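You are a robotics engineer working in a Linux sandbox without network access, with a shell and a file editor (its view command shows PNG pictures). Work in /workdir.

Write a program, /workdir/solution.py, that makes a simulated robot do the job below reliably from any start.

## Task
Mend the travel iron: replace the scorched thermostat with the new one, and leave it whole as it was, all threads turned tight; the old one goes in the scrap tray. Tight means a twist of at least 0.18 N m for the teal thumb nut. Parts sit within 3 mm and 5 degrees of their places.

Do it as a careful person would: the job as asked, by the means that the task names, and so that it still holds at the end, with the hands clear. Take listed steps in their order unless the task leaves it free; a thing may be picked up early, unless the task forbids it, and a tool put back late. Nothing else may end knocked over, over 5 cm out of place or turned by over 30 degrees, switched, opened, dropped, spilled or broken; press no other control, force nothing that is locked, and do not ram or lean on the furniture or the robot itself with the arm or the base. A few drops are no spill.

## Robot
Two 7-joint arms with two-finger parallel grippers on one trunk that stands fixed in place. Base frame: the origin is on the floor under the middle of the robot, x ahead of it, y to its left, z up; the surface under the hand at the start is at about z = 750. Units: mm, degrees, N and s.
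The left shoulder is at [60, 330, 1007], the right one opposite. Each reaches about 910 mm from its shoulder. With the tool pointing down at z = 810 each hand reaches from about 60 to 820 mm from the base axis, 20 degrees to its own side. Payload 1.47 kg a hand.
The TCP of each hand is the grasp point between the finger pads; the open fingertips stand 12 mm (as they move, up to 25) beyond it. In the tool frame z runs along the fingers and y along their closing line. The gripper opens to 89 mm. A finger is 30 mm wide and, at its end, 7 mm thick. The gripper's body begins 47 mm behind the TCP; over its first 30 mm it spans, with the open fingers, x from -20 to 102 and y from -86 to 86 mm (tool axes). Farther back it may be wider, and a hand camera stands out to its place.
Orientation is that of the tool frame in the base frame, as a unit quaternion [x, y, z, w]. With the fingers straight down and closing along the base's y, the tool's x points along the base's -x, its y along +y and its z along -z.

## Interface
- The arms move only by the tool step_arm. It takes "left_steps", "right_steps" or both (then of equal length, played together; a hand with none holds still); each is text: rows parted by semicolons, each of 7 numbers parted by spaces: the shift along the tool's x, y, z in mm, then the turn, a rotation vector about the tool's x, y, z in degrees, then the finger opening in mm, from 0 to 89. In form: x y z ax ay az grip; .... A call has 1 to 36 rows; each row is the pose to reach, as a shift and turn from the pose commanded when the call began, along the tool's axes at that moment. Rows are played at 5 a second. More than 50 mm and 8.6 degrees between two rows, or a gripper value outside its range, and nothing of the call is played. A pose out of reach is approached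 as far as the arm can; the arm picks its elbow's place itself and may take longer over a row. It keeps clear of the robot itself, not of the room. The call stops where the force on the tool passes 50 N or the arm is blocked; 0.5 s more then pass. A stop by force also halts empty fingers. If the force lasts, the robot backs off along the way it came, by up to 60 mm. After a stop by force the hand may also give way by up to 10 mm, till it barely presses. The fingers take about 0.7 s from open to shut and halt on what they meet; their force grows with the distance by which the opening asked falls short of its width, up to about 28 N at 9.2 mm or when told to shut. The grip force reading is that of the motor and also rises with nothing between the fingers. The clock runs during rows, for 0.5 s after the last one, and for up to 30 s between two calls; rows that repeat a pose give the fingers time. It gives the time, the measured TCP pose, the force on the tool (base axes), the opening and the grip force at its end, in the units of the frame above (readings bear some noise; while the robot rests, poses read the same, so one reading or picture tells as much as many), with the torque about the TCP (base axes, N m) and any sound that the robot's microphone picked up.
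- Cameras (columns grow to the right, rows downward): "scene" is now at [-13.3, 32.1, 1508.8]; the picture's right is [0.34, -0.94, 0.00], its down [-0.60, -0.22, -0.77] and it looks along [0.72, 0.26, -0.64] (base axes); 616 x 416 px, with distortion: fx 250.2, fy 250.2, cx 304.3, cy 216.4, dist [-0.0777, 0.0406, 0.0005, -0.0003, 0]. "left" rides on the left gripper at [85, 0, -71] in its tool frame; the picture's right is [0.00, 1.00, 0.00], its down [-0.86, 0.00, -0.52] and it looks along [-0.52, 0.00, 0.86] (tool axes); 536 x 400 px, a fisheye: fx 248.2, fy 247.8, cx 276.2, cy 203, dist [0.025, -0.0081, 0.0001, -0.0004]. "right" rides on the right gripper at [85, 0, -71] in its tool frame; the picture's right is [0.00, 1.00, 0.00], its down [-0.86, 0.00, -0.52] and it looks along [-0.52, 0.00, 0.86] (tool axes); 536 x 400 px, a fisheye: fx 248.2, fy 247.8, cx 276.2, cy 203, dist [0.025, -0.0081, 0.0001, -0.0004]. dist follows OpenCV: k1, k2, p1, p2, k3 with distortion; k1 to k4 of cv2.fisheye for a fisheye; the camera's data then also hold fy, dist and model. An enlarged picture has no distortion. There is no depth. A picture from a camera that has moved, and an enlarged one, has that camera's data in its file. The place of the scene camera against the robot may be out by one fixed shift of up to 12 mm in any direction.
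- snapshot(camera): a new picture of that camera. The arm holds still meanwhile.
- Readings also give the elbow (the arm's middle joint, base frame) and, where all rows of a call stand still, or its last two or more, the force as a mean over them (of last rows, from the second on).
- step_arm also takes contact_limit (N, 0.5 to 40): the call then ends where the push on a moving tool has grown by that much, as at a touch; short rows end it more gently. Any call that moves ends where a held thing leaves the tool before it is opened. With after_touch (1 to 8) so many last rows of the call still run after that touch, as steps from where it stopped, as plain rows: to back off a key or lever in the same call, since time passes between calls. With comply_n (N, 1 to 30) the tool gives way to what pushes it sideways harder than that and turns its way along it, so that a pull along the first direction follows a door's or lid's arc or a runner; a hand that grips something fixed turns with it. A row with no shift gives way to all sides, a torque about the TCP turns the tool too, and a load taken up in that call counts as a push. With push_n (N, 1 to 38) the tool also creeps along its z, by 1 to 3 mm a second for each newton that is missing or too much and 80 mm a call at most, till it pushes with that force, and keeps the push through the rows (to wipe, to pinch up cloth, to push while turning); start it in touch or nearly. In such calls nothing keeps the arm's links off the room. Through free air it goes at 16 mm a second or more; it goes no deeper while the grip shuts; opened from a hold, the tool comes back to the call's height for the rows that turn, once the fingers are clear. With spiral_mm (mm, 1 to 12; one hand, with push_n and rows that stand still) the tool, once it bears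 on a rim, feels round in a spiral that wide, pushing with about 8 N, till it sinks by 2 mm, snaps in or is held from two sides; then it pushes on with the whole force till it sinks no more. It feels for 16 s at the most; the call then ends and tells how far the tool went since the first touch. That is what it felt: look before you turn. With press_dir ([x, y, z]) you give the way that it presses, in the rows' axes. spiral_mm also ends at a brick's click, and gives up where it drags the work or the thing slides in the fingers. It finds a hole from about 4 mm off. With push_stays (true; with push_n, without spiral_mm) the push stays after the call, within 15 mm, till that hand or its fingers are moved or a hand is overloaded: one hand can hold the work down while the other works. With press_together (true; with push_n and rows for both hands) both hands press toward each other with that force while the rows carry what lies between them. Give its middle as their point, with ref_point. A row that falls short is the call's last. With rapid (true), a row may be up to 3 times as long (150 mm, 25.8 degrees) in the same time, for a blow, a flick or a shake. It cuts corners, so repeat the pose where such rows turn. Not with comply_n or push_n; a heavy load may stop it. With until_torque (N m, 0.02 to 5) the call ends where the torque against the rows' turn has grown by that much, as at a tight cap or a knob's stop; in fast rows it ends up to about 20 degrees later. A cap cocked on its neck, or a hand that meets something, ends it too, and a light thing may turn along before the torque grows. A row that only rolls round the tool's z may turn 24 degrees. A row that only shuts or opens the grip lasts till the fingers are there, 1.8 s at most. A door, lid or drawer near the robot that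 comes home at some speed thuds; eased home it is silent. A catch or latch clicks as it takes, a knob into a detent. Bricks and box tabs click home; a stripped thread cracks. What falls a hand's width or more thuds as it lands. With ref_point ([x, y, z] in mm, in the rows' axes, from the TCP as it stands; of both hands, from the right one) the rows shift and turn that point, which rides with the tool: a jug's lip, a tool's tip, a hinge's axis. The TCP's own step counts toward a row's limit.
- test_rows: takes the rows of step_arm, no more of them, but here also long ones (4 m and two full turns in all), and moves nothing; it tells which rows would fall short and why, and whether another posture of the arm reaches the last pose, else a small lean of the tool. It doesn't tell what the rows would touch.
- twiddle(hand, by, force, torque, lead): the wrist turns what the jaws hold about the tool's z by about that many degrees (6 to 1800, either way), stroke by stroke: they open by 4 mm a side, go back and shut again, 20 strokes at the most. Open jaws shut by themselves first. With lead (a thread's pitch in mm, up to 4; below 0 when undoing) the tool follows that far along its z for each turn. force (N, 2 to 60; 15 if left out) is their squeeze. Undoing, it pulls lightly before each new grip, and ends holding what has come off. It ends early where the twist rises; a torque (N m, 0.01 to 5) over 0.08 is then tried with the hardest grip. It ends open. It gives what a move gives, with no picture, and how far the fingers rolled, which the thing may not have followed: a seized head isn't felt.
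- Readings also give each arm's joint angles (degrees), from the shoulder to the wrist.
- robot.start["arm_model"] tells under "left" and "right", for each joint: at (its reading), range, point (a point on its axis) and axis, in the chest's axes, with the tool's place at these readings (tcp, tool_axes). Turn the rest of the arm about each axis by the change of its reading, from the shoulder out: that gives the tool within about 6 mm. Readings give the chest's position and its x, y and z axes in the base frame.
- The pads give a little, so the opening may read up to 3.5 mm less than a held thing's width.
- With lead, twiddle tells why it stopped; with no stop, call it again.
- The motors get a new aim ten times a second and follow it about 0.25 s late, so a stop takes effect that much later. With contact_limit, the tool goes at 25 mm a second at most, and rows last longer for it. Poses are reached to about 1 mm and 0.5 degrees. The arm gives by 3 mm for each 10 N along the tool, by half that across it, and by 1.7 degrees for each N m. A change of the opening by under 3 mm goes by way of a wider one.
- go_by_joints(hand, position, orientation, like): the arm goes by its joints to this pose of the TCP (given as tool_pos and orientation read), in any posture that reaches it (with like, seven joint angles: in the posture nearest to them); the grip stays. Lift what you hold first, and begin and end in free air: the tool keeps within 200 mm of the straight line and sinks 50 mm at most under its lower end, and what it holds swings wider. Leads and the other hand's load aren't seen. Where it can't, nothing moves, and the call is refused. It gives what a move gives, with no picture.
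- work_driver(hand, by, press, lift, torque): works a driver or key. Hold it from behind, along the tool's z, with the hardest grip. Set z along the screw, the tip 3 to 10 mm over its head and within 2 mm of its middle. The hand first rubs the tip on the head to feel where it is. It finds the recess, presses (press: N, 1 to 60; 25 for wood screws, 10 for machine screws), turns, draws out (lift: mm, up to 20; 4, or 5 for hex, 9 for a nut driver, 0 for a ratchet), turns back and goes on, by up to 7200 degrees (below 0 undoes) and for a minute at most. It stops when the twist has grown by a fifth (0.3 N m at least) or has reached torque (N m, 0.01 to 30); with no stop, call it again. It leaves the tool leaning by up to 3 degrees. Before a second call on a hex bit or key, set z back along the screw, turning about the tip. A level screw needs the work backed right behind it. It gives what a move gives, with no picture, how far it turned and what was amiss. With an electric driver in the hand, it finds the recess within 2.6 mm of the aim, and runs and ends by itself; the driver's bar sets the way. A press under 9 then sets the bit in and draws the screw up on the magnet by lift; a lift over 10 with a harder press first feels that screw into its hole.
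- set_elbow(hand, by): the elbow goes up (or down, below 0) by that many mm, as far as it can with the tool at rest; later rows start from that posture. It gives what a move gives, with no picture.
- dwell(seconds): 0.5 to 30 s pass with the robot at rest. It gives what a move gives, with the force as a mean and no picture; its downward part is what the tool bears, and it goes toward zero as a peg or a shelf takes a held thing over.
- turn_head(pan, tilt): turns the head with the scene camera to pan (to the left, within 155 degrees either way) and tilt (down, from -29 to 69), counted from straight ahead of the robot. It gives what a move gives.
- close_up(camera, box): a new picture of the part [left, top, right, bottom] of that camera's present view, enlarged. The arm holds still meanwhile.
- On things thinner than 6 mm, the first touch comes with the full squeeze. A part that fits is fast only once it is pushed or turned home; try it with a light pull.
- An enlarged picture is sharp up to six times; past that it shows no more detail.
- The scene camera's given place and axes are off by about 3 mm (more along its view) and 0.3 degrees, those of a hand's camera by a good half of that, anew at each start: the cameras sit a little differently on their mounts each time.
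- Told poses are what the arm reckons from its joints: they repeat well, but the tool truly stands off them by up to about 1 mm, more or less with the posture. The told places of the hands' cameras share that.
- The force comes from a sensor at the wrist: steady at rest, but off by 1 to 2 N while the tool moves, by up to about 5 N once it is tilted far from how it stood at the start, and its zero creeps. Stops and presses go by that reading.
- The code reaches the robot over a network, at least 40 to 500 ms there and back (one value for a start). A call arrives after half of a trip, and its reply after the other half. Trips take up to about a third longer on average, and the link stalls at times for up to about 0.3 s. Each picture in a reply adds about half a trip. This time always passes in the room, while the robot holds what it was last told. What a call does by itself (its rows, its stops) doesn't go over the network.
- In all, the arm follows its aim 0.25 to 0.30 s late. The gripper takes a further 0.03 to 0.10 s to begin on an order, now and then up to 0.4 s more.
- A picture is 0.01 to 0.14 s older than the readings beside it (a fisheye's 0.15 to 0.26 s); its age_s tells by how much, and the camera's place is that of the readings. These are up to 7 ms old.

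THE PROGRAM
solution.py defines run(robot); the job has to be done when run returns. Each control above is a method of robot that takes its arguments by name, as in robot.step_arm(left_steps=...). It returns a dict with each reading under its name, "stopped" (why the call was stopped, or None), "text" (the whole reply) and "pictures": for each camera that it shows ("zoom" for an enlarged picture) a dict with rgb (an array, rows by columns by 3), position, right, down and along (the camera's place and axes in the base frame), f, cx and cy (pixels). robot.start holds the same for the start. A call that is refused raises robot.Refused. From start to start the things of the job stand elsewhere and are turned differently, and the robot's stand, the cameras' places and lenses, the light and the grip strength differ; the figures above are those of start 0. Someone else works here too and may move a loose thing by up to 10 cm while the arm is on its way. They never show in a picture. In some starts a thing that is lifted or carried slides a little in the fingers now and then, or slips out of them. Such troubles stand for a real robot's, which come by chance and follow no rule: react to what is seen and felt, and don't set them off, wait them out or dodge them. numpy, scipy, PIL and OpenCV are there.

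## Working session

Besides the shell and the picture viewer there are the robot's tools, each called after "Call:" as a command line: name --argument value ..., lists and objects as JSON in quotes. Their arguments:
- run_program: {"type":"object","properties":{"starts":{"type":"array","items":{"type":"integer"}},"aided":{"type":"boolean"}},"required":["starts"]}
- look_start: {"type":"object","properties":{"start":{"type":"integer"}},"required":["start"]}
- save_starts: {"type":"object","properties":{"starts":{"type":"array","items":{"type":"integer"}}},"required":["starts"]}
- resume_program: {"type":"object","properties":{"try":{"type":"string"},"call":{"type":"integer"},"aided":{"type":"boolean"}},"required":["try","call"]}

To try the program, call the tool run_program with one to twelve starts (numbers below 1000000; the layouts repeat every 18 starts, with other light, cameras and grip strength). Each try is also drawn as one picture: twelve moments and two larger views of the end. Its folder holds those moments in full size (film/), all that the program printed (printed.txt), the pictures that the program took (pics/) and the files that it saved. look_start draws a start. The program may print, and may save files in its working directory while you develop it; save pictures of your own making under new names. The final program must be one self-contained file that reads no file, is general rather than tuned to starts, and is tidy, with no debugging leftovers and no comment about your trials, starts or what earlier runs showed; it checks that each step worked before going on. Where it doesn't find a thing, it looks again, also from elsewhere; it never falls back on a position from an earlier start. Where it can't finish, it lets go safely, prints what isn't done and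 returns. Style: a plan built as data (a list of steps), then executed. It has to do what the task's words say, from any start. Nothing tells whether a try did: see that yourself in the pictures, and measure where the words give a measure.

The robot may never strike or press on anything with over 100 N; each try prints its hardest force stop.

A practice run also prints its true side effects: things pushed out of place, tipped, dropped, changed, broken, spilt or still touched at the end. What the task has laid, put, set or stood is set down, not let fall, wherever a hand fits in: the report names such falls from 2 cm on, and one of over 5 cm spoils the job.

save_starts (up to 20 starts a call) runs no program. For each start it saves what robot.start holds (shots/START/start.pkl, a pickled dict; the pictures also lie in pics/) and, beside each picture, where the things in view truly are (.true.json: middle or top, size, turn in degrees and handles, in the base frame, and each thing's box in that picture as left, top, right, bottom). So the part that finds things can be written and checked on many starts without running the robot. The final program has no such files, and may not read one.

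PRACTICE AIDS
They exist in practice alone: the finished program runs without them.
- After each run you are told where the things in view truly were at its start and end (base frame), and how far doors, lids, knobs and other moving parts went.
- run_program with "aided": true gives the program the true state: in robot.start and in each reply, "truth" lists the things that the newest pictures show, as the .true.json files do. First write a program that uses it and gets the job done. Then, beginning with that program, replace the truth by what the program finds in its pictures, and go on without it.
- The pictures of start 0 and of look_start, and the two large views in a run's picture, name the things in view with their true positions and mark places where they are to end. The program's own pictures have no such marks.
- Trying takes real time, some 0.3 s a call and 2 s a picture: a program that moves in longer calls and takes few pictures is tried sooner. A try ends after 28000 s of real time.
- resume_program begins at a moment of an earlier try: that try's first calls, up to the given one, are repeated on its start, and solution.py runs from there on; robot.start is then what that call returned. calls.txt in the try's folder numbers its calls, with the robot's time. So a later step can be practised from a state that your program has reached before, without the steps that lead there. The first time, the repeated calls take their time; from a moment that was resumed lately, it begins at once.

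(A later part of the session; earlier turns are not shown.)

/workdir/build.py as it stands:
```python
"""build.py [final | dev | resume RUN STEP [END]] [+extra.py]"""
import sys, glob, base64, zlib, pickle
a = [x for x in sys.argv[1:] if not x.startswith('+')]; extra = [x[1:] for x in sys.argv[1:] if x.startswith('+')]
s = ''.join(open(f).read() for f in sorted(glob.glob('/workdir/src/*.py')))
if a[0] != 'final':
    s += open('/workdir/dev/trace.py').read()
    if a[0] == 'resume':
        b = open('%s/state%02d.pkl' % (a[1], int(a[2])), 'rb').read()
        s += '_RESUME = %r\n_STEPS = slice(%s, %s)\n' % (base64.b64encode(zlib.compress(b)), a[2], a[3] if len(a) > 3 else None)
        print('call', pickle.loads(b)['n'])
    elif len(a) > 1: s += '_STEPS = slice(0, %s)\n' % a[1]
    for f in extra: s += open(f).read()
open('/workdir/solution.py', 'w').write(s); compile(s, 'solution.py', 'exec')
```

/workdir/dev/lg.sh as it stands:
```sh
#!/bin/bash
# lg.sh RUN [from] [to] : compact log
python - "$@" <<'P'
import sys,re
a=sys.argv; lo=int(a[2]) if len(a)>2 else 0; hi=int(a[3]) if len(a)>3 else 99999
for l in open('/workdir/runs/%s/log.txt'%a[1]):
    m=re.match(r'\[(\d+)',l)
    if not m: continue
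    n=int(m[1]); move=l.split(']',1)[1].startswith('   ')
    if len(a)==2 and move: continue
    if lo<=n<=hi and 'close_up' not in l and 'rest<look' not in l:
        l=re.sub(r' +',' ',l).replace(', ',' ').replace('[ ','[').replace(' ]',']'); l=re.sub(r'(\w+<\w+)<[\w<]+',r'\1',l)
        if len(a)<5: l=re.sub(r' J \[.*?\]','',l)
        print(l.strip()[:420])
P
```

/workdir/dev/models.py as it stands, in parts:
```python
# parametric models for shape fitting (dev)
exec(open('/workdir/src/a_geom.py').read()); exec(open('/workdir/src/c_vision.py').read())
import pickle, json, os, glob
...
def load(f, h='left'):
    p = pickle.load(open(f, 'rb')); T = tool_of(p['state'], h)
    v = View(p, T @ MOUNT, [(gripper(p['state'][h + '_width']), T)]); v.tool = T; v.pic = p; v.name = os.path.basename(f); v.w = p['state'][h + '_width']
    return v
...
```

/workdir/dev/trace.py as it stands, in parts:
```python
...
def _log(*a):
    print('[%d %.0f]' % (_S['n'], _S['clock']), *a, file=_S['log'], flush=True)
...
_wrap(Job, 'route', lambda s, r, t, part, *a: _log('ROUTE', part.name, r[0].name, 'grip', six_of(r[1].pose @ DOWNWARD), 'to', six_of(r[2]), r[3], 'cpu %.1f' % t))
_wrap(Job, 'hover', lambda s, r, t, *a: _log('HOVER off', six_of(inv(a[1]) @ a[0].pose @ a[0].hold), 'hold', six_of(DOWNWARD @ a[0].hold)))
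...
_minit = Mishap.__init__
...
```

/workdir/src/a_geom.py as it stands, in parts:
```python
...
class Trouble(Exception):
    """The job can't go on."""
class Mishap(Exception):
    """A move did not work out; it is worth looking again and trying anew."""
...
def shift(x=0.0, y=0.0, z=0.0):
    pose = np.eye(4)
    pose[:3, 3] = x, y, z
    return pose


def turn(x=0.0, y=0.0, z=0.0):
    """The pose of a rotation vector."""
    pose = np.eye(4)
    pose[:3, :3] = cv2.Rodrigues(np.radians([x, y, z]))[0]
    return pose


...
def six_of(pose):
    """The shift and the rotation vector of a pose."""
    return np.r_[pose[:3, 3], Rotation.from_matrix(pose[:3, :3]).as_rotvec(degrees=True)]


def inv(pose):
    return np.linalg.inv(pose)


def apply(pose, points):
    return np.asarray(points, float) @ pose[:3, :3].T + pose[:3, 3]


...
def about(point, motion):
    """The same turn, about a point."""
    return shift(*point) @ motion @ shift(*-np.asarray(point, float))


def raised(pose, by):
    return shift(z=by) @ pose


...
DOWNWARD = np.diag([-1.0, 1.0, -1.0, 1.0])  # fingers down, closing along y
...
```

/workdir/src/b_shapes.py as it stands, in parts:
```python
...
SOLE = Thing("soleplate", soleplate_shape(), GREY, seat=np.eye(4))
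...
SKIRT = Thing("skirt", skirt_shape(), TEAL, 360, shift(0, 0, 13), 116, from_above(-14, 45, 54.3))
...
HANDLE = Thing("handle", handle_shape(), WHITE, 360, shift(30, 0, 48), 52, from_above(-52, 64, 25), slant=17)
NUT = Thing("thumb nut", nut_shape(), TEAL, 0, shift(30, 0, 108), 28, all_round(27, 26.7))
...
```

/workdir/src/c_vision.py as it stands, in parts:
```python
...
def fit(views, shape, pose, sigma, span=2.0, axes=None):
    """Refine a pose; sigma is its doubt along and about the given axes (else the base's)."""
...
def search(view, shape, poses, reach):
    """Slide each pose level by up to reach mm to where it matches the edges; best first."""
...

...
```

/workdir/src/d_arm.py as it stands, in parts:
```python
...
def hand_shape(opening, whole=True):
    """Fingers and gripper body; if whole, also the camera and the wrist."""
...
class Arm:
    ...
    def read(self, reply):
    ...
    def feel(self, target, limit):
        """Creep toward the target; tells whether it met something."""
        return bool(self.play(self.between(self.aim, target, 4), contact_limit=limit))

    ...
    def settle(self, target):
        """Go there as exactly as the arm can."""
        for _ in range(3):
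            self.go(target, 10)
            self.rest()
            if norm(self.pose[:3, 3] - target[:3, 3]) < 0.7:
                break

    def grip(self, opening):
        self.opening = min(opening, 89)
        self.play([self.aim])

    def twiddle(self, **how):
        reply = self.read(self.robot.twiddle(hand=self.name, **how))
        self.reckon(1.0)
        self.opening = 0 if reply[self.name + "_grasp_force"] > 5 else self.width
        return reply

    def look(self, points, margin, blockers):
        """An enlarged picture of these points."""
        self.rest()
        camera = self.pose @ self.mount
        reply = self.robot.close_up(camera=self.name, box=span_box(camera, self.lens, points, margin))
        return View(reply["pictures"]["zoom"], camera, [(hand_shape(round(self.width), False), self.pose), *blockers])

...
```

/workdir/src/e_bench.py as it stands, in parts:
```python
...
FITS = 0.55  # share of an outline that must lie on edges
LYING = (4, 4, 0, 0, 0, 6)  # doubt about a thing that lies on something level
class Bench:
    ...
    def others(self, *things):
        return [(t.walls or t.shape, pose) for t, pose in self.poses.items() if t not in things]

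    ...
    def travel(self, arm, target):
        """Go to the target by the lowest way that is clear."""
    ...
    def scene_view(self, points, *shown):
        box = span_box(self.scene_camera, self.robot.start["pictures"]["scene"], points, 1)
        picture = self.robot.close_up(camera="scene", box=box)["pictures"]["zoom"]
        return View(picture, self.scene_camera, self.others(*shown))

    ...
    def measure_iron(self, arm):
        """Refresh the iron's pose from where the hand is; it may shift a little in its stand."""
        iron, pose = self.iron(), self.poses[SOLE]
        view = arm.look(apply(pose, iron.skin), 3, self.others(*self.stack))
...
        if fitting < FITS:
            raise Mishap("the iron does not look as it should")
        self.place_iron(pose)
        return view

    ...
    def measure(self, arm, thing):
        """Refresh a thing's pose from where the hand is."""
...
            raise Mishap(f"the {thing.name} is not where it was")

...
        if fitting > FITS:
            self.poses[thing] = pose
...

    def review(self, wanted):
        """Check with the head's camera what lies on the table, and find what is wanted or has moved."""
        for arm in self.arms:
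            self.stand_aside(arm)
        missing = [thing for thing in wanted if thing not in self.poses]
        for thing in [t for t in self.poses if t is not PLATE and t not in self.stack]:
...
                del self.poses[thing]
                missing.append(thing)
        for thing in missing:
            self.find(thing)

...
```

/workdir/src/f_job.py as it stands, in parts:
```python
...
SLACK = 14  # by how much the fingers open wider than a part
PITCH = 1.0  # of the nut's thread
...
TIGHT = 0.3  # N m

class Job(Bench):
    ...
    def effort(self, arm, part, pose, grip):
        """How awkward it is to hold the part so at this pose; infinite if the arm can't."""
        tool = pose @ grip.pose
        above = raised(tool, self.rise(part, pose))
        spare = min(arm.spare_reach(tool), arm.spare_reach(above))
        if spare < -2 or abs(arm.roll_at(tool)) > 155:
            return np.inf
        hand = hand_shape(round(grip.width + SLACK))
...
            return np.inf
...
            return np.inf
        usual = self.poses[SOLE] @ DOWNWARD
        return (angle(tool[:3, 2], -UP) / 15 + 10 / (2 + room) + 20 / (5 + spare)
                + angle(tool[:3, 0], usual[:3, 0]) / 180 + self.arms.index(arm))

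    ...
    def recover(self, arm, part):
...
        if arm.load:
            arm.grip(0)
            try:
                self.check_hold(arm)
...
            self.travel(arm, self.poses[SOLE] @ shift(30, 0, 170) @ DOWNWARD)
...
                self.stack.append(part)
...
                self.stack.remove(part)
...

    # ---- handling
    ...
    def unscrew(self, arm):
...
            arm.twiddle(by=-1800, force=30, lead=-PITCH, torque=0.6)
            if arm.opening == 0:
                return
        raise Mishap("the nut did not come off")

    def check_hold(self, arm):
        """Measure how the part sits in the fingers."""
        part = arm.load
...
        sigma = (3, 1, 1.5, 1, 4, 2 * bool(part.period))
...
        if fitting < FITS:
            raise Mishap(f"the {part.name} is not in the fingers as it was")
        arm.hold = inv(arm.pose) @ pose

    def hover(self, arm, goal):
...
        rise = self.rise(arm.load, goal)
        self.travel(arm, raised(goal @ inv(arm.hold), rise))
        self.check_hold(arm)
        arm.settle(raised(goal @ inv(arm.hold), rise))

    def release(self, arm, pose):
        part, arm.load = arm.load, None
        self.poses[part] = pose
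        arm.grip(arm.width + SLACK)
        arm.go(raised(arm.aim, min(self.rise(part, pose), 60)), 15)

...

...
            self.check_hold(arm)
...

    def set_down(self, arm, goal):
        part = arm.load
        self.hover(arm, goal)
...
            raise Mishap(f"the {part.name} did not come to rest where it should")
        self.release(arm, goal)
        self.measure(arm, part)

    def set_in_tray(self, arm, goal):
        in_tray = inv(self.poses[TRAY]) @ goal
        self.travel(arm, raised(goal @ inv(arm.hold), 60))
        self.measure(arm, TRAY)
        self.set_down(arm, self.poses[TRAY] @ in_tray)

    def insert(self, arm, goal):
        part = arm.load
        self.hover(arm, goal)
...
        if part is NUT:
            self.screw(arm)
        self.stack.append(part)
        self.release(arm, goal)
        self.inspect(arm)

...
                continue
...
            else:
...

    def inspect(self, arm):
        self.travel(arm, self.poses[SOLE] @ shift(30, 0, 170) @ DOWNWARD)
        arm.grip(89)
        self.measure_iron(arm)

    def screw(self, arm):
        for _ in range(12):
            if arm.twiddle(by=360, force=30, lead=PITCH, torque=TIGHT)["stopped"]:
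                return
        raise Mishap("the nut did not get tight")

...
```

View /tmp/m.png

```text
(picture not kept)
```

```bash
cd /workdir && python - <<'E'
s=open('src/c_vision.py').read()
s+='''

def track(view, shape, pose, variants, reach, sigma, axes=None):
    """Fit a shape near a pose; where that fits badly, also near the variants of that pose."""
    results = [fit([view], shape, pose, sigma, 2.5, axes)]
    if results[0][1] < 0.85:
        results += [fit([view], shape, guess, sigma, 2.5, axes) for guess in search(view, shape, variants, reach)[:4]]
    return max(results, key=lambda result: result[1])
'''
open('src/c_vision.py','w').write(s)

s=open('src/e_bench.py').read()
s=s.replace('''        pose, fitting = fit([view], iron, pose, (2, 2, 0, 0, 0, 1.5), 2.5)
''','''        pose, fitting = track(view, iron, pose, [pose @ turn(z=yaw) for yaw in (-1.5, 0, 1.5)], 6, LYING)
''')
s=s.replace('''        pose = self.poses[thing]
        view = arm.look(apply(pose, thing.shape.skin), 8, self.others(thing))
        found, fitting = fit([view], thing.shape, pose, (*LYING[:5], 6 * bool(thing.period)), 3)
        if fitting < FITS:
            raise Mishap(f"the {thing.name} is not where it was")
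        self.poses[thing] = found
''','''        if not self.refresh(thing, arm.look(apply(self.poses[thing], thing.shape.skin), 8, self.others(thing))):
            raise Mishap(f"the {thing.name} is not where it was")

    def refresh(self, thing, view):
        """Update a thing's pose; tells whether the view shows it about where it was."""
        pose, yaws = self.poses[thing], range(-8, 9, 2) if thing.period else [0]
        variants = [about(apply(pose, thing.shape.middle), turn(z=yaw)) @ pose for yaw in yaws]
        pose, fitting = track(view, thing.shape, pose, variants, 10, (*LYING[:5], max(yaws)))
        if fitting > FITS:
            self.poses[thing] = pose
        return fitting > FITS
''')
s=s.replace('''            view = self.scene_view(apply(self.poses[thing], thing.shape.skin), thing)
            pose, fitting = fit([view], thing.shape, self.poses[thing], (*LYING[:5], 6 * bool(thing.period)), 4)
            self.poses[thing] = pose
            if fitting < FITS:
''','''            if not self.refresh(thing, self.scene_view(apply(self.poses[thing], thing.shape.skin), thing)):
''')
open('src/e_bench.py','w').write(s)

s=open('src/f_job.py').read()
s=s.replace('''        room = min(self.room(hand, tool, part), self.room(hand, above, part))
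        if min(room, apply(tool, hand.corners)[:, 2].min() - self.table) < 0:
            return np.inf
''','''        shut = hand_shape(round(grip.width))
        if apply(tool, shut.corners)[:, 2].min() < self.table:
            return np.inf
        room = min(self.room(shut, tool, part), self.room(hand, tool, part), self.room(hand, above, part))
        if room < 0:
            return np.inf
''')
s=s.replace('''        for _ in range(3):
            arm.twiddle(by=-1800''','''        for _ in range(6):
            arm.twiddle(by=-1800''')
s=s.replace('''        view = arm.look(apply(arm.pose @ arm.hold, part.shape.skin), 6, [])
        sigma = (3, 1, 1.5, 1, 4, 2 * bool(part.period))
        pose, fitting = fit([view], part.shape, arm.pose @ arm.hold, sigma, 2.5, arm.pose)
''','''        view = arm.look(apply(arm.pose @ arm.hold, part.shape.skin), 7, self.others())
        slid = [arm.pose @ shift(z=down) @ about((0, 0, 15), turn(y=pitch)) @ arm.hold
                for down in range(-3, 13, 3) for pitch in range(-24, 25, 4)]
        sigma = (3, 1, 1.5, 1, 4, 2 * bool(part.period))
        pose, fitting = track(view, part.shape, arm.pose @ arm.hold, slid, 5, sigma, arm.pose)
''')
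i=s.index('    def set_down(self'); j=s.index('    def set_in_tray')
s=s[:i]+'''    def height(self, arm, goal):
        """How far the held part is over its goal."""
        middle = arm.load.shape.middle
        return (apply(arm.pose @ arm.hold, middle) - apply(goal, middle))[2]

    def lower(self, arm, goal, force, tolerance):
        """Lower the held part till it bears on something; tells whether that is at the goal."""
        touched = arm.feel(raised(arm.aim, -self.height(arm, goal) - 8), force)
        if self.height(arm, goal) > tolerance:
            self.check_hold(arm)
        return touched and self.height(arm, goal) <= tolerance

    def set_down(self, arm, goal):
        part = arm.load
        self.hover(arm, goal)
        if not (self.lower(arm, goal, 2.5, 4) or self.lower(arm, goal, 5, 4)):
            raise Mishap(f"the {part.name} did not come to rest where it should")
        self.release(arm, goal)
        self.measure(arm, part)

'''+s[j:]
i=s.index('    def insert(self'); j=s.index('    def inspect')
s=s[:i]+'''    def insert(self, arm, goal):
        part = arm.load
        self.hover(arm, goal)
        self.ease_in(arm, goal, THREAD + 2 if part is NUT else 2)
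        if part is NUT:
            self.screw(arm)
        self.stack.append(part)
        self.release(arm, goal)
        self.inspect(arm)

    def ease_in(self, arm, goal, tolerance):
        """Lower a part on its pins; where it catches, try again a little to each side."""
        part, stud = arm.load, apply(self.poses[SOLE], STUD)
        lowest, tries = np.inf, 0
        while not self.lower(arm, goal, 6 if tries else 3.5, tolerance):
            height = self.height(arm, goal)
            lowest, tries = (height, 1) if height < lowest - 2 else (lowest, tries + 1)
            if tries == 1:
                continue
            if tries > 14:
                raise Mishap(f"the {part.name} sticks {height:.0f} mm over its seat")
            if part in (SKIRT, HANDLE) and height < part.lift - 18 and tries % 3 != 2:
                nudged = about(stud, turn(z=0.6 * (tries // 3) * (-1) ** (tries % 3))) @ goal
            else:
                nudged = shift(*apply(turn(z=137.5 * tries), (0.7 * np.sqrt(tries - 2), 0, 0))) @ goal
            arm.feel(raised(nudged @ inv(arm.hold), height + 3), 12)

'''+s[j:]
s=s.replace('''        """Bring the held part over its goal; gives the tool's pose at the goal."""''','''        """Bring the held part right over its goal."""''')
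s=s.replace('''        return goal @ inv(arm.hold)

    def release''','''
    def release''')
s=s.replace('''TIGHT = 0.3''','''THREAD = 6.5  # how far over its seat the nut meets the thread
STUD = (30, 0, 119)  # its tip, in the iron's frame
TIGHT = 0.3''')
s=s.replace('''        raise Trouble("no recovery yet")
''','''        """Get the hand clear and see how things stand."""
        if arm.load:
            arm.grip(0)
            try:
                self.check_hold(arm)
            except Mishap:
                arm.load = None
            if arm.width < 10:
                arm.load = None
        if not arm.load:
            arm.grip(max(arm.opening, arm.width + SLACK))
        arm.feel(raised(arm.aim, max(self.table + 172 - arm.aim[2, 3], 0)), 20)
        if not arm.load and (part in self.stack or part not in self.poses):
            self.poses[part] = self.poses[SOLE] @ part.seat
            self.travel(arm, self.poses[SOLE] @ shift(30, 0, 170) @ DOWNWARD)
            if part not in self.stack:
                self.stack.append(part)
            if not self.refresh(part, arm.look(apply(self.poses[part], part.shape.skin), 8, self.others(part))):
                self.stack.remove(part)
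                del self.poses[part]
        self.review([] if arm.load else [part])
''')
open('src/f_job.py','w').write(s)
s=open('dev/trace.py').read()
s=s.replace("_log('TARGET', r[:3, 3], 'hold', six_of(DOWNWARD @ a[0].hold)))","_log('HOVER off', six_of(inv(a[1]) @ a[0].pose @ a[0].hold), 'hold', six_of(DOWNWARD @ a[0].hold)))\n_wrap(Job, 'lower', lambda s, r, t, *a: _log('LOWER', a[0].load.name, r, 'off', six_of(inv(a[1]) @ a[0].pose @ a[0].hold), 'F', a[0].force))")
open('dev/trace.py','w').write(s)
E
sed -i 's/all_round(28, 26.7)/all_round(27, 26.7)/' src/b_shapes.py; python build.py dev
```

```text
(no output)
```

Call:
run_program --starts '[0,17,9,13,1,6]' --aided true

```text
start 0: the program ran to its end; ended at 913 s after 425 calls; force stops 0; side effects: none; picture: runs/012_start0/film.png
truly, at the start (base frame, mm): new thermostat middle [461.0, -129.0, 770.0], turned 174.0 degrees; teal iron skirt middle [643.0, 152.0, 780.0], turned -90.0 degrees; grey heat wheel middle [643.0, 130.0, 805.0], turned -90.0 degrees; blue water tank middle [643.0, 193.0, 814.0], turned -90.0 degrees; white iron handle middle [643.0, 133.0, 828.0], turned -90.0 degrees; teal thumb nut middle [643.0, 182.0, 867.0], turned -90.0 degrees; scrap tray top [562.0, -122.0, 754.0], turned -2.0 degrees; scrap tray middle [562.0, -122.0, 762.0], turned -2.0 degrees; iron soleplate middle [643.0, 152.0, 813.0], turned -90.0 degrees
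truly, at the end (base frame, mm): new thermostat middle [644.0, 130.0, 790.0], turned 91.0 degrees; teal iron skirt middle [643.0, 151.0, 780.0], turned -89.0 degrees; grey heat wheel middle [644.0, 129.0, 805.0], turned 4.0 degrees; blue water tank middle [642.0, 193.0, 814.0], turned -89.0 degrees; white iron handle middle [643.0, 133.0, 828.0], turned -88.0 degrees; teal thumb nut middle [642.0, 182.0, 867.0], turned 50.0 degrees; scorched thermostat middle [563.0, -121.0, 774.0], turned -92.0 degrees; scrap tray top [562.0, -122.0, 754.0], turned -2.0 degrees
Trying again: the heat wheel is not in the fingers as it was.
The iron is mended.

start 17: the program ran to its end; ended at 1007 s after 409 calls; force stops 0; side effects: none; picture: runs/012_start17/film.png
truly, at the start (base frame, mm): new thermostat middle [655.0, 124.0, 770.0], turned 55.0 degrees; teal iron skirt middle [543.0, 102.0, 780.0], turned -90.0 degrees; grey heat wheel middle [543.0, 80.0, 805.0], turned -90.0 degrees; blue water tank middle [543.0, 143.0, 814.0], turned -90.0 degrees; white iron handle middle [543.0, 83.0, 828.0], turned -90.0 degrees; teal thumb nut middle [543.0, 132.0, 867.0], turned -90.0 degrees; scrap tray top [430.0, -183.0, 754.0], turned 139.0 degrees; scrap tray middle [430.0, -183.0, 762.0], turned 139.0 degrees; iron soleplate middle [543.0, 102.0, 813.0], turned -90.0 degrees
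truly, at the end (base frame, mm): new thermostat middle [544.0, 82.0, 790.0], turned 91.0 degrees; teal iron skirt middle [544.0, 104.0, 780.0], turned -89.0 degrees; grey heat wheel middle [544.0, 82.0, 805.0], turned -89.0 degrees; blue water tank middle [542.0, 145.0, 814.0], turned -88.0 degrees; white iron handle middle [544.0, 86.0, 828.0], turned -89.0 degrees; teal thumb nut middle [543.0, 134.0, 867.0], turned 51.0 degrees; scorched thermostat middle [430.0, -183.0, 774.0], turned -131.0 degrees; scrap tray top [430.0, -183.0, 754.0], turned 139.0 degrees
Trying again: the water tank is not where it was.
The iron is mended.

start 9: the program ran to its end; ended at 436 s after 187 calls; force stops 0; side effects: none; picture: runs/012_start9/film.png
truly, at the start (base frame, mm): new thermostat middle [552.0, -85.0, 770.0], turned 171.0 degrees; teal iron skirt middle [693.0, 102.0, 780.0], turned -90.0 degrees; grey heat wheel middle [693.0, 80.0, 805.0], turned -90.0 degrees; white iron handle middle [693.0, 83.0, 828.0], turned -90.0 degrees; teal thumb nut middle [693.0, 132.0, 867.0], turned -90.0 degrees; scrap tray top [813.0, -150.0, 754.0], turned -90.0 degrees
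truly, at the end (base frame, mm): new thermostat middle [552.0, -85.0, 770.0], turned 171.0 degrees; teal iron skirt middle [571.0, 620.0, 768.0], turned -90.0 degrees; grey heat wheel middle [691.0, 300.0, 757.0], turned -89.0 degrees; blue water tank middle [550.0, 219.0, 766.0], turned -89.0 degrees; white iron handle middle [630.0, 420.0, 767.0], turned -90.0 degrees; teal thumb nut middle [590.0, 299.0, 759.0], turned 87.0 degrees; scorched thermostat middle [693.0, 80.0, 790.0], turned -89.0 degrees; scrap tray top [813.0, -150.0, 754.0], turned -90.0 degrees; iron soleplate middle [693.0, 103.0, 813.0], turned -89.0 degrees; leaflet middle [917.0, 194.0, 883.0], turned -86.0 degrees; scrap tray middle [813.0, -150.0, 762.0], turned -90.0 degrees
Trying again: the fingers did not shut on the scorched thermostat.
Stopped: the right arm stopped on its way: out of reach. Not done: put the scorched thermostat in the scrap tray; put in the new thermostat; put on the skirt; put on the heat wheel; put on the water tank; put on the handle; screw on the thumb nut; take the hands away.

start 13: the program ran to its end; ended at 546 s after 236 calls; force stops 0; side effects: travel iron sole was pushed out of place; picture: runs/012_start13/film.png
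truly, at the start (base frame, mm): new thermostat middle [518.0, -227.0, 770.0], turned 135.0 degrees; teal iron skirt middle [693.0, 52.0, 780.0], turned -90.0 degrees; grey heat wheel middle [693.0, 30.0, 805.0], turned -90.0 degrees; blue water tank middle [693.0, 93.0, 814.0], turned -90.0 degrees; white iron handle middle [693.0, 33.0, 828.0], turned -90.0 degrees; teal thumb nut middle [693.0, 82.0, 867.0], turned -90.0 degrees; scrap tray top [559.0, -22.0, 754.0], turned 50.0 degrees; scrap tray middle [559.0, -22.0, 762.0], turned 50.0 degrees; iron soleplate middle [693.0, 52.0, 813.0], turned -90.0 degrees
truly, at the end (base frame, mm): new thermostat middle [518.0, -227.0, 770.0], turned 135.0 degrees; teal iron skirt middle [844.0, 396.0, 767.0], turned -82.0 degrees; grey heat wheel middle [670.0, 319.0, 757.0], turned -90.0 degrees; blue water tank middle [630.0, 419.0, 766.0], turned -90.0 degrees; white iron handle middle [549.0, 200.0, 767.0], turned -90.0 degrees; teal thumb nut middle [589.0, 319.0, 759.0], turned 86.0 degrees; scorched thermostat middle [733.0, 305.0, 782.0], turned -100.0 degrees; scrap tray top [559.0, -22.0, 754.0], turned 50.0 degrees; iron soleplate middle [737.0, 327.0, 805.0], turned -100.0 degrees
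Trying again: the skirt is not in the fingers as it was.
Stopped: the skirt is not to be found. Not done: take off the skirt; put the scorched thermostat in the scrap tray; put in the new thermostat; put on the skirt; put on the heat wheel; put on the water tank; put on the handle; screw on the thumb nut; take the hands away.

start 1: the program ran to its end; ended at 668 s after 371 calls; force stops 0; side effects: none; picture: runs/012_start1/film.png
truly, at the start (base frame, mm): new thermostat middle [583.0, 71.0, 770.0], turned 122.0 degrees; teal iron skirt middle [743.0, 202.0, 780.0], turned -90.0 degrees; grey heat wheel middle [743.0, 180.0, 805.0], turned -90.0 degrees; blue water tank middle [743.0, 243.0, 814.0], turned -90.0 degrees; white iron handle middle [743.0, 183.0, 828.0], turned -90.0 degrees; teal thumb nut middle [743.0, 232.0, 867.0], turned -90.0 degrees; scrap tray top [768.0, -19.0, 754.0], turned 123.0 degrees
truly, at the end (base frame, mm): new thermostat middle [583.0, 71.0, 770.0], turned 122.0 degrees; teal iron skirt middle [710.0, 620.0, 768.0], turned -90.0 degrees; grey heat wheel middle [610.0, 321.0, 757.0], turned -89.0 degrees; blue water tank middle [710.0, 440.0, 766.0], turned -90.0 degrees; white iron handle middle [590.0, 520.0, 767.0], turned -90.0 degrees; teal thumb nut middle [629.0, 400.0, 759.0], turned 90.0 degrees; scorched thermostat middle [742.0, 180.0, 790.0], turned -90.0 degrees; scrap tray top [768.0, -19.0, 754.0], turned 123.0 degrees
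Trying again: the fingers did not shut on the scorched thermostat.
Trying again: the fingers did not shut on the scorched thermostat.
Trying again: the fingers did not shut on the scorched thermostat.
Trying again: the fingers did not shut on the scorched thermostat.
Trying again: the fingers did not shut on the scorched thermostat.
Trying again: the fingers did not shut on the scorched thermostat.
Trying again: the fingers did not shut on the scorched thermostat.
Trying again: the fingers did not shut on the scorched thermostat.
Stopped: the scorched thermostat did not get to its place. Not done: put the scorched thermostat in the scrap tray; put in the new thermostat; put on the skirt; put on the heat wheel; put on the water tank; put on the handle; screw on the thumb nut; take the hands away.

start 6: the program ran to its end; ended at 1028 s after 400 calls; force stops 0; side effects: none; picture: runs/012_start6/film.png
truly, at the start (base frame, mm): new thermostat middle [624.0, -52.0, 770.0], turned 168.0 degrees; teal iron skirt middle [643.0, 102.0, 780.0], turned -90.0 degrees; grey heat wheel middle [643.0, 80.0, 805.0], turned -90.0 degrees; blue water tank middle [643.0, 143.0, 814.0], turned -90.0 degrees; white iron handle middle [643.0, 83.0, 828.0], turned -90.0 degrees; teal thumb nut middle [643.0, 132.0, 867.0], turned -90.0 degrees; scrap tray top [650.0, -153.0, 754.0], turned 93.0 degrees; iron soleplate middle [643.0, 102.0, 813.0], turned -90.0 degrees
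truly, at the end (base frame, mm): new thermostat middle [644.0, 82.0, 790.0], turned 91.0 degrees; teal iron skirt middle [644.0, 104.0, 780.0], turned -90.0 degrees; grey heat wheel middle [645.0, 82.0, 805.0], turned -89.0 degrees; blue water tank middle [643.0, 145.0, 814.0], turned -90.0 degrees; white iron handle middle [643.0, 85.0, 828.0], turned -89.0 degrees; teal thumb nut middle [643.0, 134.0, 867.0], turned 50.0 degrees; scorched thermostat middle [650.0, -154.0, 774.0], turned -87.0 degrees; scrap tray top [650.0, -153.0, 754.0], turned 93.0 degrees
The iron is mended.
```

```bash
cd /workdir; for r in 0 13 9 17; do grep -h "MISHAP" runs/012_start$r/log.txt; done; n=$(grep -m1 MISHAP runs/012_start0/log.txt | sed 's/\[\([0-9]*\).*/\1/'); dev/lg.sh 012_start0 $((n-8)) $((n+24)) | cut -c1-230; echo; n=$(grep -m1 MISHAP runs/012_start13/log.txt | sed 's/\[\([0-9]*\).*/\1/'); dev/lg.sh 012_start13 $((n-16)) $((n+1)) J| cut -c1-250
```

```text
[138 351] MISHAP ('the heat wheel is not in the fingers as it was',)
[141 353] MISHAP ('the heat wheel is not in the fingers as it was',)
[156 417] MISHAP ('the skirt is not in the fingers as it was',)
[159 420] MISHAP ('the skirt is not in the fingers as it was',)
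[184 429] MISHAP ('the fingers did not shut on the scorched thermostat',)
[187 436] MISHAP ('the right arm stopped on its way: out of reach',)
[311 670] MISHAP ('the water tank is not where it was',)
[130 340] grip<pick l [643.0 132.9 825.1] yaw 89.9 lean 0.3 F [-0.1 0.5 0.2] M [-0.08 -0.02 -0.01] w 32.7 g 27.8
[131 343] feel<pick l [642.8 133.4 865.1] yaw 89.9 lean 0.3 F [0.1 0.4 -0.1] M [-0.07 0.02 -0.02] w 32.7 g 27.6 {'contact_limit': 15}
[133 344] FIT track<check_hold wheel q 0.98 mid [642.78 132.97 845.7] yaw 90.1 tilt 0.0 moved [-0.56 -0.17 0.47 0.01 0.03 -0.] ERR [-0.22 0.97 0.7] yaw -90.0 tilt 0
[134 345] go<travel l [643.2 132.8 912.0] yaw 89.9 lean 0.3 F [0.0 -0.1 -0.2] M [-0.01 -0.01 0.0] w 32.7 g 27.6
[135 349] go<travel l [510.8 500.7 910.6] yaw 89.9 lean 0.3 F [0.1 0.4 0.2] M [-0.06 0.02 -0.01] w 32.7 g 27.9
[136 350] go<travel l [511.1 500.0 836.3] yaw 90.0 lean 0.3 F [0.2 0.3 0.6] M [-0.05 0.02 -0.01] w 0.0 g 19.5 ['heard: thud']
[138 351] FIT track<check_hold wheel q 0.30 mid [510.92 501.75 817.41] yaw 90.2 tilt 1.1 moved [1.78 0.25 0.71 0.05 1.05 -0.] ERR [0.92 1.75 60.41] yaw -89.0 tilt 0
[138 351] FIT track<check_hold wheel q 0.46 mid [513.8 508.46 813.94] yaw 90.2 tilt 8.0 moved [-0.6 -0.03 0.34 0.07 -0.03 -0.01] ERR [3.8 8.46 56.94] yaw -89.0 tilt 0
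[138 351] FIT track<check_hold wheel q 0.47 mid [513.83 508.32 813.93] yaw 90.1 tilt 11.6 moved [-1.05 -0.06 0.44 0.41 0.33 -0.09] ERR [3.83 8.32 56.93] yaw -89.0 tilt 0
[138 351] FIT track<check_hold wheel q 0.48 mid [514.54 504.49 816.38] yaw 90.2 tilt 11.4 moved [-1.45 0.39 -0.04 0.1 0.58 -0.02] ERR [4.54 4.49 59.38] yaw -89.0 tilt 0
[138 351] FIT track<check_hold wheel q 0.44 mid [513.78 508.43 813.77] yaw 90.2 tilt 3.8 moved [-0.34 -0.02 0.11 0.06 0.15 -0.] ERR [3.78 8.43 56.77] yaw -89.0 tilt 0
[138 351] MISHAP ('the heat wheel is not in the fingers as it was',)
[139 352] grip<recover l [511.1 500.4 836.1] yaw 90.0 lean 0.3 F [0.1 0.3 0.1] M [-0.06 0.02 -0.01] w 0.0 g 20.6
[141 353] FIT track<check_hold wheel q 0.28 mid [511.06 501.46 817.05] yaw 90.2 tilt 0.2 moved [1.5 0.01 0.35 -0.11 0.19 0.] ERR [1.06 1.46 60.05] yaw -89.0 tilt 0
[141 353] FIT track<check_hold wheel q 0.46 mid [513.43 509.69 813.88] yaw 90.2 tilt 11.1 moved [0.28 0.24 0.1 0.18 0.9 -0.04] ERR [3.43 9.69 56.88] yaw -89.0 tilt 0
[141 353] FIT track<check_hold wheel q 0.46 mid [513.42 509.82 813.83] yaw 90.2 tilt 7.6 moved [0.73 0.24 0.04 0.06 0.39 -0.01] ERR [3.42 9.82 56.83] yaw -89.0 tilt 0
[141 353] FIT track<check_hold wheel q 0.43 mid [513.62 508.8 813.59] yaw 90.2 tilt 4.2 moved [0.02 0.04 -0.09 -0.02 -0.2 0.] ERR [3.62 8.8 56.59] yaw -89.0 tilt 0
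[141 353] FIT track<check_hold wheel q 0.43 mid [512.49 511.25 819.88] yaw 90.2 tilt 20.1 moved [1.23 1.06 -0.4 0.09 -0.14 -0.03] ERR [2.49 11.25 62.88] yaw -89.0 tilt 0
[141 353] MISHAP ('the heat wheel is not in the fingers as it was',)
[142 355] grip<recover l [511.1 500.4 836.1] yaw 90.0 lean 0.3 F [0.1 0.1 0.4] M [-0.03 0.01 -0.01] w 14.1 g 0.1
[143 359] feel<recover l [511.4 500.3 914.7] yaw 89.9 lean 0.2 F [-0.2 0.5 0.0] M [-0.09 -0.03 -0.01] w 14.1 g 0.0 {'contact_limit': 20}
[144 360] feel<recover l [511.3 500.3 921.4] yaw 89.9 lean 0.3 F [0.3 0.4 0.0] M [-0.07 0.06 -0.01] w 14.1 g 0.0 {'contact_limit': 20}
[145 363] go<travel l [643.0 182.6 919.0] yaw 90.0 lean 0.2 F [-0.2 0.4 0.1] M [-0.07 -0.03 0.0] w 14.1 g 0.0
[147 364] FIT track<refresh wheel q 0.38 mid [643.13 130.3 805.23] yaw 90.1 tilt 0.0 moved [-0.22 -0.31 -0. 0. -0. -0.] ERR [133.13 -369.7 48.23] yaw -89.0 tilt 0
[147 364] FIT track<refresh wheel q 0.36 mid [650.55 120.38 805.23] yaw 90.1 tilt 0.0 moved [-0.2 0.41 0. 0. -0. 0.] ERR [140.55 -379.62 48.23] yaw -89.0 tilt 0
[148 368] go<travel l [429.4 659.5 1010.6] yaw 109.7 lean 0.3 F [0.0 0.3 0.0] M [-0.04 0.01 0.0] w 14.1 g 0.0
[149 369] raise_elbow<stand_aside l [430.4 659.6 1010.0] yaw 110.2 lean 0.1 F [-0.1 0.0 0.2] M [-0.02 -0.02 -0.01] w 14.1 g 0.0
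[150 369] FIT track<refresh tray q 0.97 mid [563.78 -123. 762.03] yaw 178.3 tilt 0.0 moved [-0.26 -0.01 -0. 0. -0. -0.05]
[151 369] FIT track<refresh thermostat q 0.96 mid [461.3 -130.15 769.78] yaw 173.9 tilt 0.0 moved [-0.01 -0.01 -0. 0. 0. -0.02] ERR [0.3 -1.15 -0.22] yaw 174.0 tilt 0
[152 369] FIT track<refresh nut q 0.98 mid [528.16 418.43 758.93] yaw 90.1 tilt 0.0 moved [-0.74 2.02 -0. 0. 0. 0.] ERR [-2.84 -0.57 -0.07] yaw 88.0 tilt 0
[153 369] FIT track<refresh handle q 0.88 mid [488.04 298.84 767.98] yaw 90.0 tilt 17.0 moved [-0.78 1.71 -0.24 0.01 -0. -0.02] ERR [-1.96 -0.16 0.98] yaw -90.0 tilt 17
[154 369] FIT track<refresh tank q 1.00 mid [588.49 358.72 766.18] yaw 90.4 tilt 0.0 moved [-0.66 0.72 0. 0. -0. -0.69] ERR [-1.51 0.72 0.18] yaw -89.0 tilt 0
[156 369] FIT spot<find wheel q 0.42 mid [875.89 152.92 757.23] yaw -0.3 tilt 0.0 moved [-1.93 -0.32 -0. 0. 0. -0.3] ERR [365.89 -347.08 0.23] yaw -89.0 tilt 0
[157 369] FIT spot<find wheel q 1.00 mid [507.38 500.22 757.23] yaw -0.9 tilt 0.0 moved [1. 1.27 0. -0. -0. -0.94] ERR [-2.62 0.22 0.23] yaw -89.0 tilt 0
[157 369] ROUTE heat wheel left grip [0. 0. 27. 0. 0. 90.] to [510. 500. 750.23 0. 0. 90.1] True cpu 0.1
[158 371] grip<pick l [430.3 659.7 1009.8] yaw 110.2 lean 0.1 F [-0.2 0.3 0.0] M [-0.06 -0.03 -0.01] w 46.8 g 0.1
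[159 374] go<travel l [507.0 500.0 837.2] yaw 88.9 lean 0.2 F [-0.2 0.0 0.0] M [-0.01 -0.02 0.0] w 46.8 g 0.1
[161 374] FIT track<refresh wheel q 0.99 mid [509.18 500.67 757.23] yaw -0.9 tilt 0.0 moved [1.79 0.48 0. -0. 0. 0.] ERR [-0.82 0.67 0.23] yaw -89.0 tilt 0
[162 375] go<settle l [509.4 500.3 837.1] yaw 88.9 lean 0.0 F [0.0 0.1 0.0] M [-0.03 0.01 -0.01] w 46.8 g 0.1

[141 388] FIT track<refresh wheel q 1.00 mid [670.01 320.33 757.15] yaw 89.9 tilt 0.0 moved [0.33 -0.01 -0. -0. 0. -0.] ERR [0.01 1.33 0.15] yaw -90.0 tilt 0
[141 388] STEP 5 take off the skirt
[141 388] ROUTE skirt left grip [-14. 0. 45. 0. 0. 0.] to [770. 440.3 750.15 0. 0. 89.92] True cpu 0.0
[142 390] grip<pick l [669.6 320.4 836.9] yaw 89.7 lean 0.3 F [-0.1 0.2 0.3] M [-0.03 -0.01 -0.01] w 68.0 g 0.0 J [-9 35 13 91 -9 55 -84]
[143 392] go<travel l [693.3 38.3 867.5] yaw 89.7 lean 0.3 F [0.0 0.0 0.6] M [-0.01 -0.01 -0.01] w 68.0 g 0.0 J [18 56 14 50 -13 75 -61]
[145 393] FIT track<refresh skirt q 0.85 mid [694.68 52.78 780.75] yaw 90.2 tilt 0.0 moved [0.81 -1.11 0. 0. -0. 0.32] ERR [0.68 -0.22 -0.25] yaw -90.0 tilt 0
[145 393] FIT track<refresh skirt q 0.85 mid [694.68 52.78 780.75] yaw 90.2 tilt 0.0 moved [0.81 -1.11 0. 0. -0. 0.32] ERR [0.68 -0.22 -0.25] yaw -90.0 tilt 0
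[145 393] FIT track<refresh skirt q 0.86 mid [694.69 52.78 780.75] yaw 90.3 tilt 0.0 moved [0.77 -1.14 0. 0. -0. -1.65] ERR [0.69 -0.22 -0.25] yaw -90.0 tilt 0
[145 393] FIT track<refresh skirt q 0.83 mid [694.69 52.78 780.75] yaw 90.2 tilt 0.0 moved [0.74 2.85 0. 0. -0. 2.3] ERR [0.69 -0.22 -0.25] yaw -90.0 tilt 0
[145 393] FIT track<refresh skirt q 0.86 mid [694.68 52.78 780.75] yaw 90.3 tilt 0.0 moved [0.73 -1.16 0. 0. -0. -3.59] ERR [0.68 -0.22 -0.25] yaw -90.0 tilt 0
[146 395] go<settle l [694.4 39.3 867.8] yaw 90.6 lean 0.4 F [0.1 0.1 0.2] M [-0.02 0.02 0.0] w 68.0 g 0.1 J [18 56 14 51 -12 75 -60]
[147 396] rest<settle l [694.4 39.2 867.7] yaw 90.6 lean 0.3 F [0.0 0.3 0.1] M [-0.05 0.0 0.0] w 68.0 g 0.1 J [18 56 14 51 -12 75 -60]
[148 400] feel<pick l [694.7 39.6 808.6] yaw 90.2 lean 0.2 F [0.0 0.2 0.9] M [-0.03 -0.01 -0.01] w 68.0 g 0.0 J [18 59 14 54 -13 68 -60] {'contact_limit': 6}
[149 402] grip<pick l [694.5 39.3 808.6] yaw 90.2 lean 0.2 F [0.1 0.1 0.7] M [-0.01 0.01 -0.01] w 54.4 g 28.0 J [18 59 14 54 -13 68 -60]
[150 406] feel<pick l [694.8 38.7 888.3] yaw 90.2 lean 0.2 F [-0.1 0.2 -0.6] M [-0.02 -0.01 -0.01] w 54.4 g 27.7 J [19 56 14 46 -12 79 -61] {'contact_limit': 15}
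[151 409] feel<pick l [695.0 38.7 923.9] yaw 90.2 lean 0.2 F [0.1 0.0 -0.1] M [0.0 0.02 -0.01] w 54.4 g 27.5 J [20 58 14 36 -12 86 -62] {'contact_limit': 15}
[153 410] FIT track<check_hold skirt q 0.83 mid [694.77 52.48 895.71] yaw 90.4 tilt 0.3 moved [0.51 0.32 -0.24 0.32 0.12 0.15] ERR [0.77 0.48 -0.29] yaw -90.0 tilt 0
[153 410] FIT track<check_hold skirt q 0.71 mid [694.74 58.01 894.19] yaw 90.4 tilt 2.0 moved [0.18 0.32 1.24 0.29 2.03 0.16] ERR [0.74 6.01 -1.81] yaw -90.0 tilt 0
[153 410] FIT track<check_hold skirt q 0.82 mid [694.77 52.52 895.7] yaw 90.4 tilt 0.4 moved [-0.6 0.32 -4.18 0.35 4.18 0.14] ERR [0.77 0.52 -0.3] yaw -90.0 tilt 0
[153 410] FIT track<check_hold skirt q 0.71 mid [694.74 58.01 894.2] yaw 90.4 tilt 2.1 moved [0.98 0.32 2.23 0.35 -1.93 0.19] ERR [0.74 6.01 -1.8] yaw -90.0 tilt 0
[153 410] FIT track<check_hold skirt q 0.68 mid [694.74 58.02 894.12] yaw 90.4 tilt 1.9 moved [0.13 0.32 4.17 0.04 1.89 0.17] ERR [0.74 6.02 -1.88] yaw -90.0 tilt 0
[154 416] go<travel l [770.3 426.3 858.0] yaw 89.4 lean 0.2 F [-0.7 -0.8 2.7] M [-0.14 0.02 -0.01] w 54.4 g 28.0 J [-10 68 11 29 -10 83 -96]
[156 417] FIT track<check_hold skirt q 0.08 mid [770.3 438.76 830.21] yaw 89.3 tilt 0.5 moved [-1.25 -0.14 0.84 -0.1 0.14 -0.3] ERR [2.3 11.76 13.21] yaw -88.0 tilt 34
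[156 417] FIT track<check_hold skirt q 0.33 mid [771.22 426.25 823.17] yaw 88.4 tilt 28.6 moved [0.19 -1.23 -5.04 -0.62 4.33 -1.09] ERR [3.22 -0.75 6.17] yaw -88.0 tilt 34
[156 417] FIT track<check_hold skirt q 0.31 mid [770.65 427.02 822.31] yaw 88.6 tilt 28.7 moved [0.05 -0.63 -2.75 -1.29 4.43 -0.89] ERR [2.65 0.02 5.31] yaw -88.0 tilt 34
[156 417] FIT track<check_hold skirt q 0.46 mid [769.25 429.09 820.14] yaw 91.3 tilt 30.5 moved [-3.29 0.79 -3.36 -0.31 6.24 1.41] ERR [1.25 2.09 3.14] yaw -88.0 tilt 34
[156 417] FIT track<check_hold skirt q 0.20 mid [769.71 428.89 823.98] yaw 89.4 tilt 25.6 moved [1.11 0.32 -4.31 -0.91 5.29 -0.17] ERR [1.71 1.89 6.98] yaw -88.0 tilt 34
[156 417] MISHAP ('the skirt is not in the fingers as it was',)
[157 419] grip<recover l [770.3 425.9 857.5] yaw 89.2 lean 0.1 F [-1.7 1.2 1.8] M [-0.12 -0.02 -0.12] w 54.4 g 28.0 J [-10 68 11 29 -10 83 -96]
```

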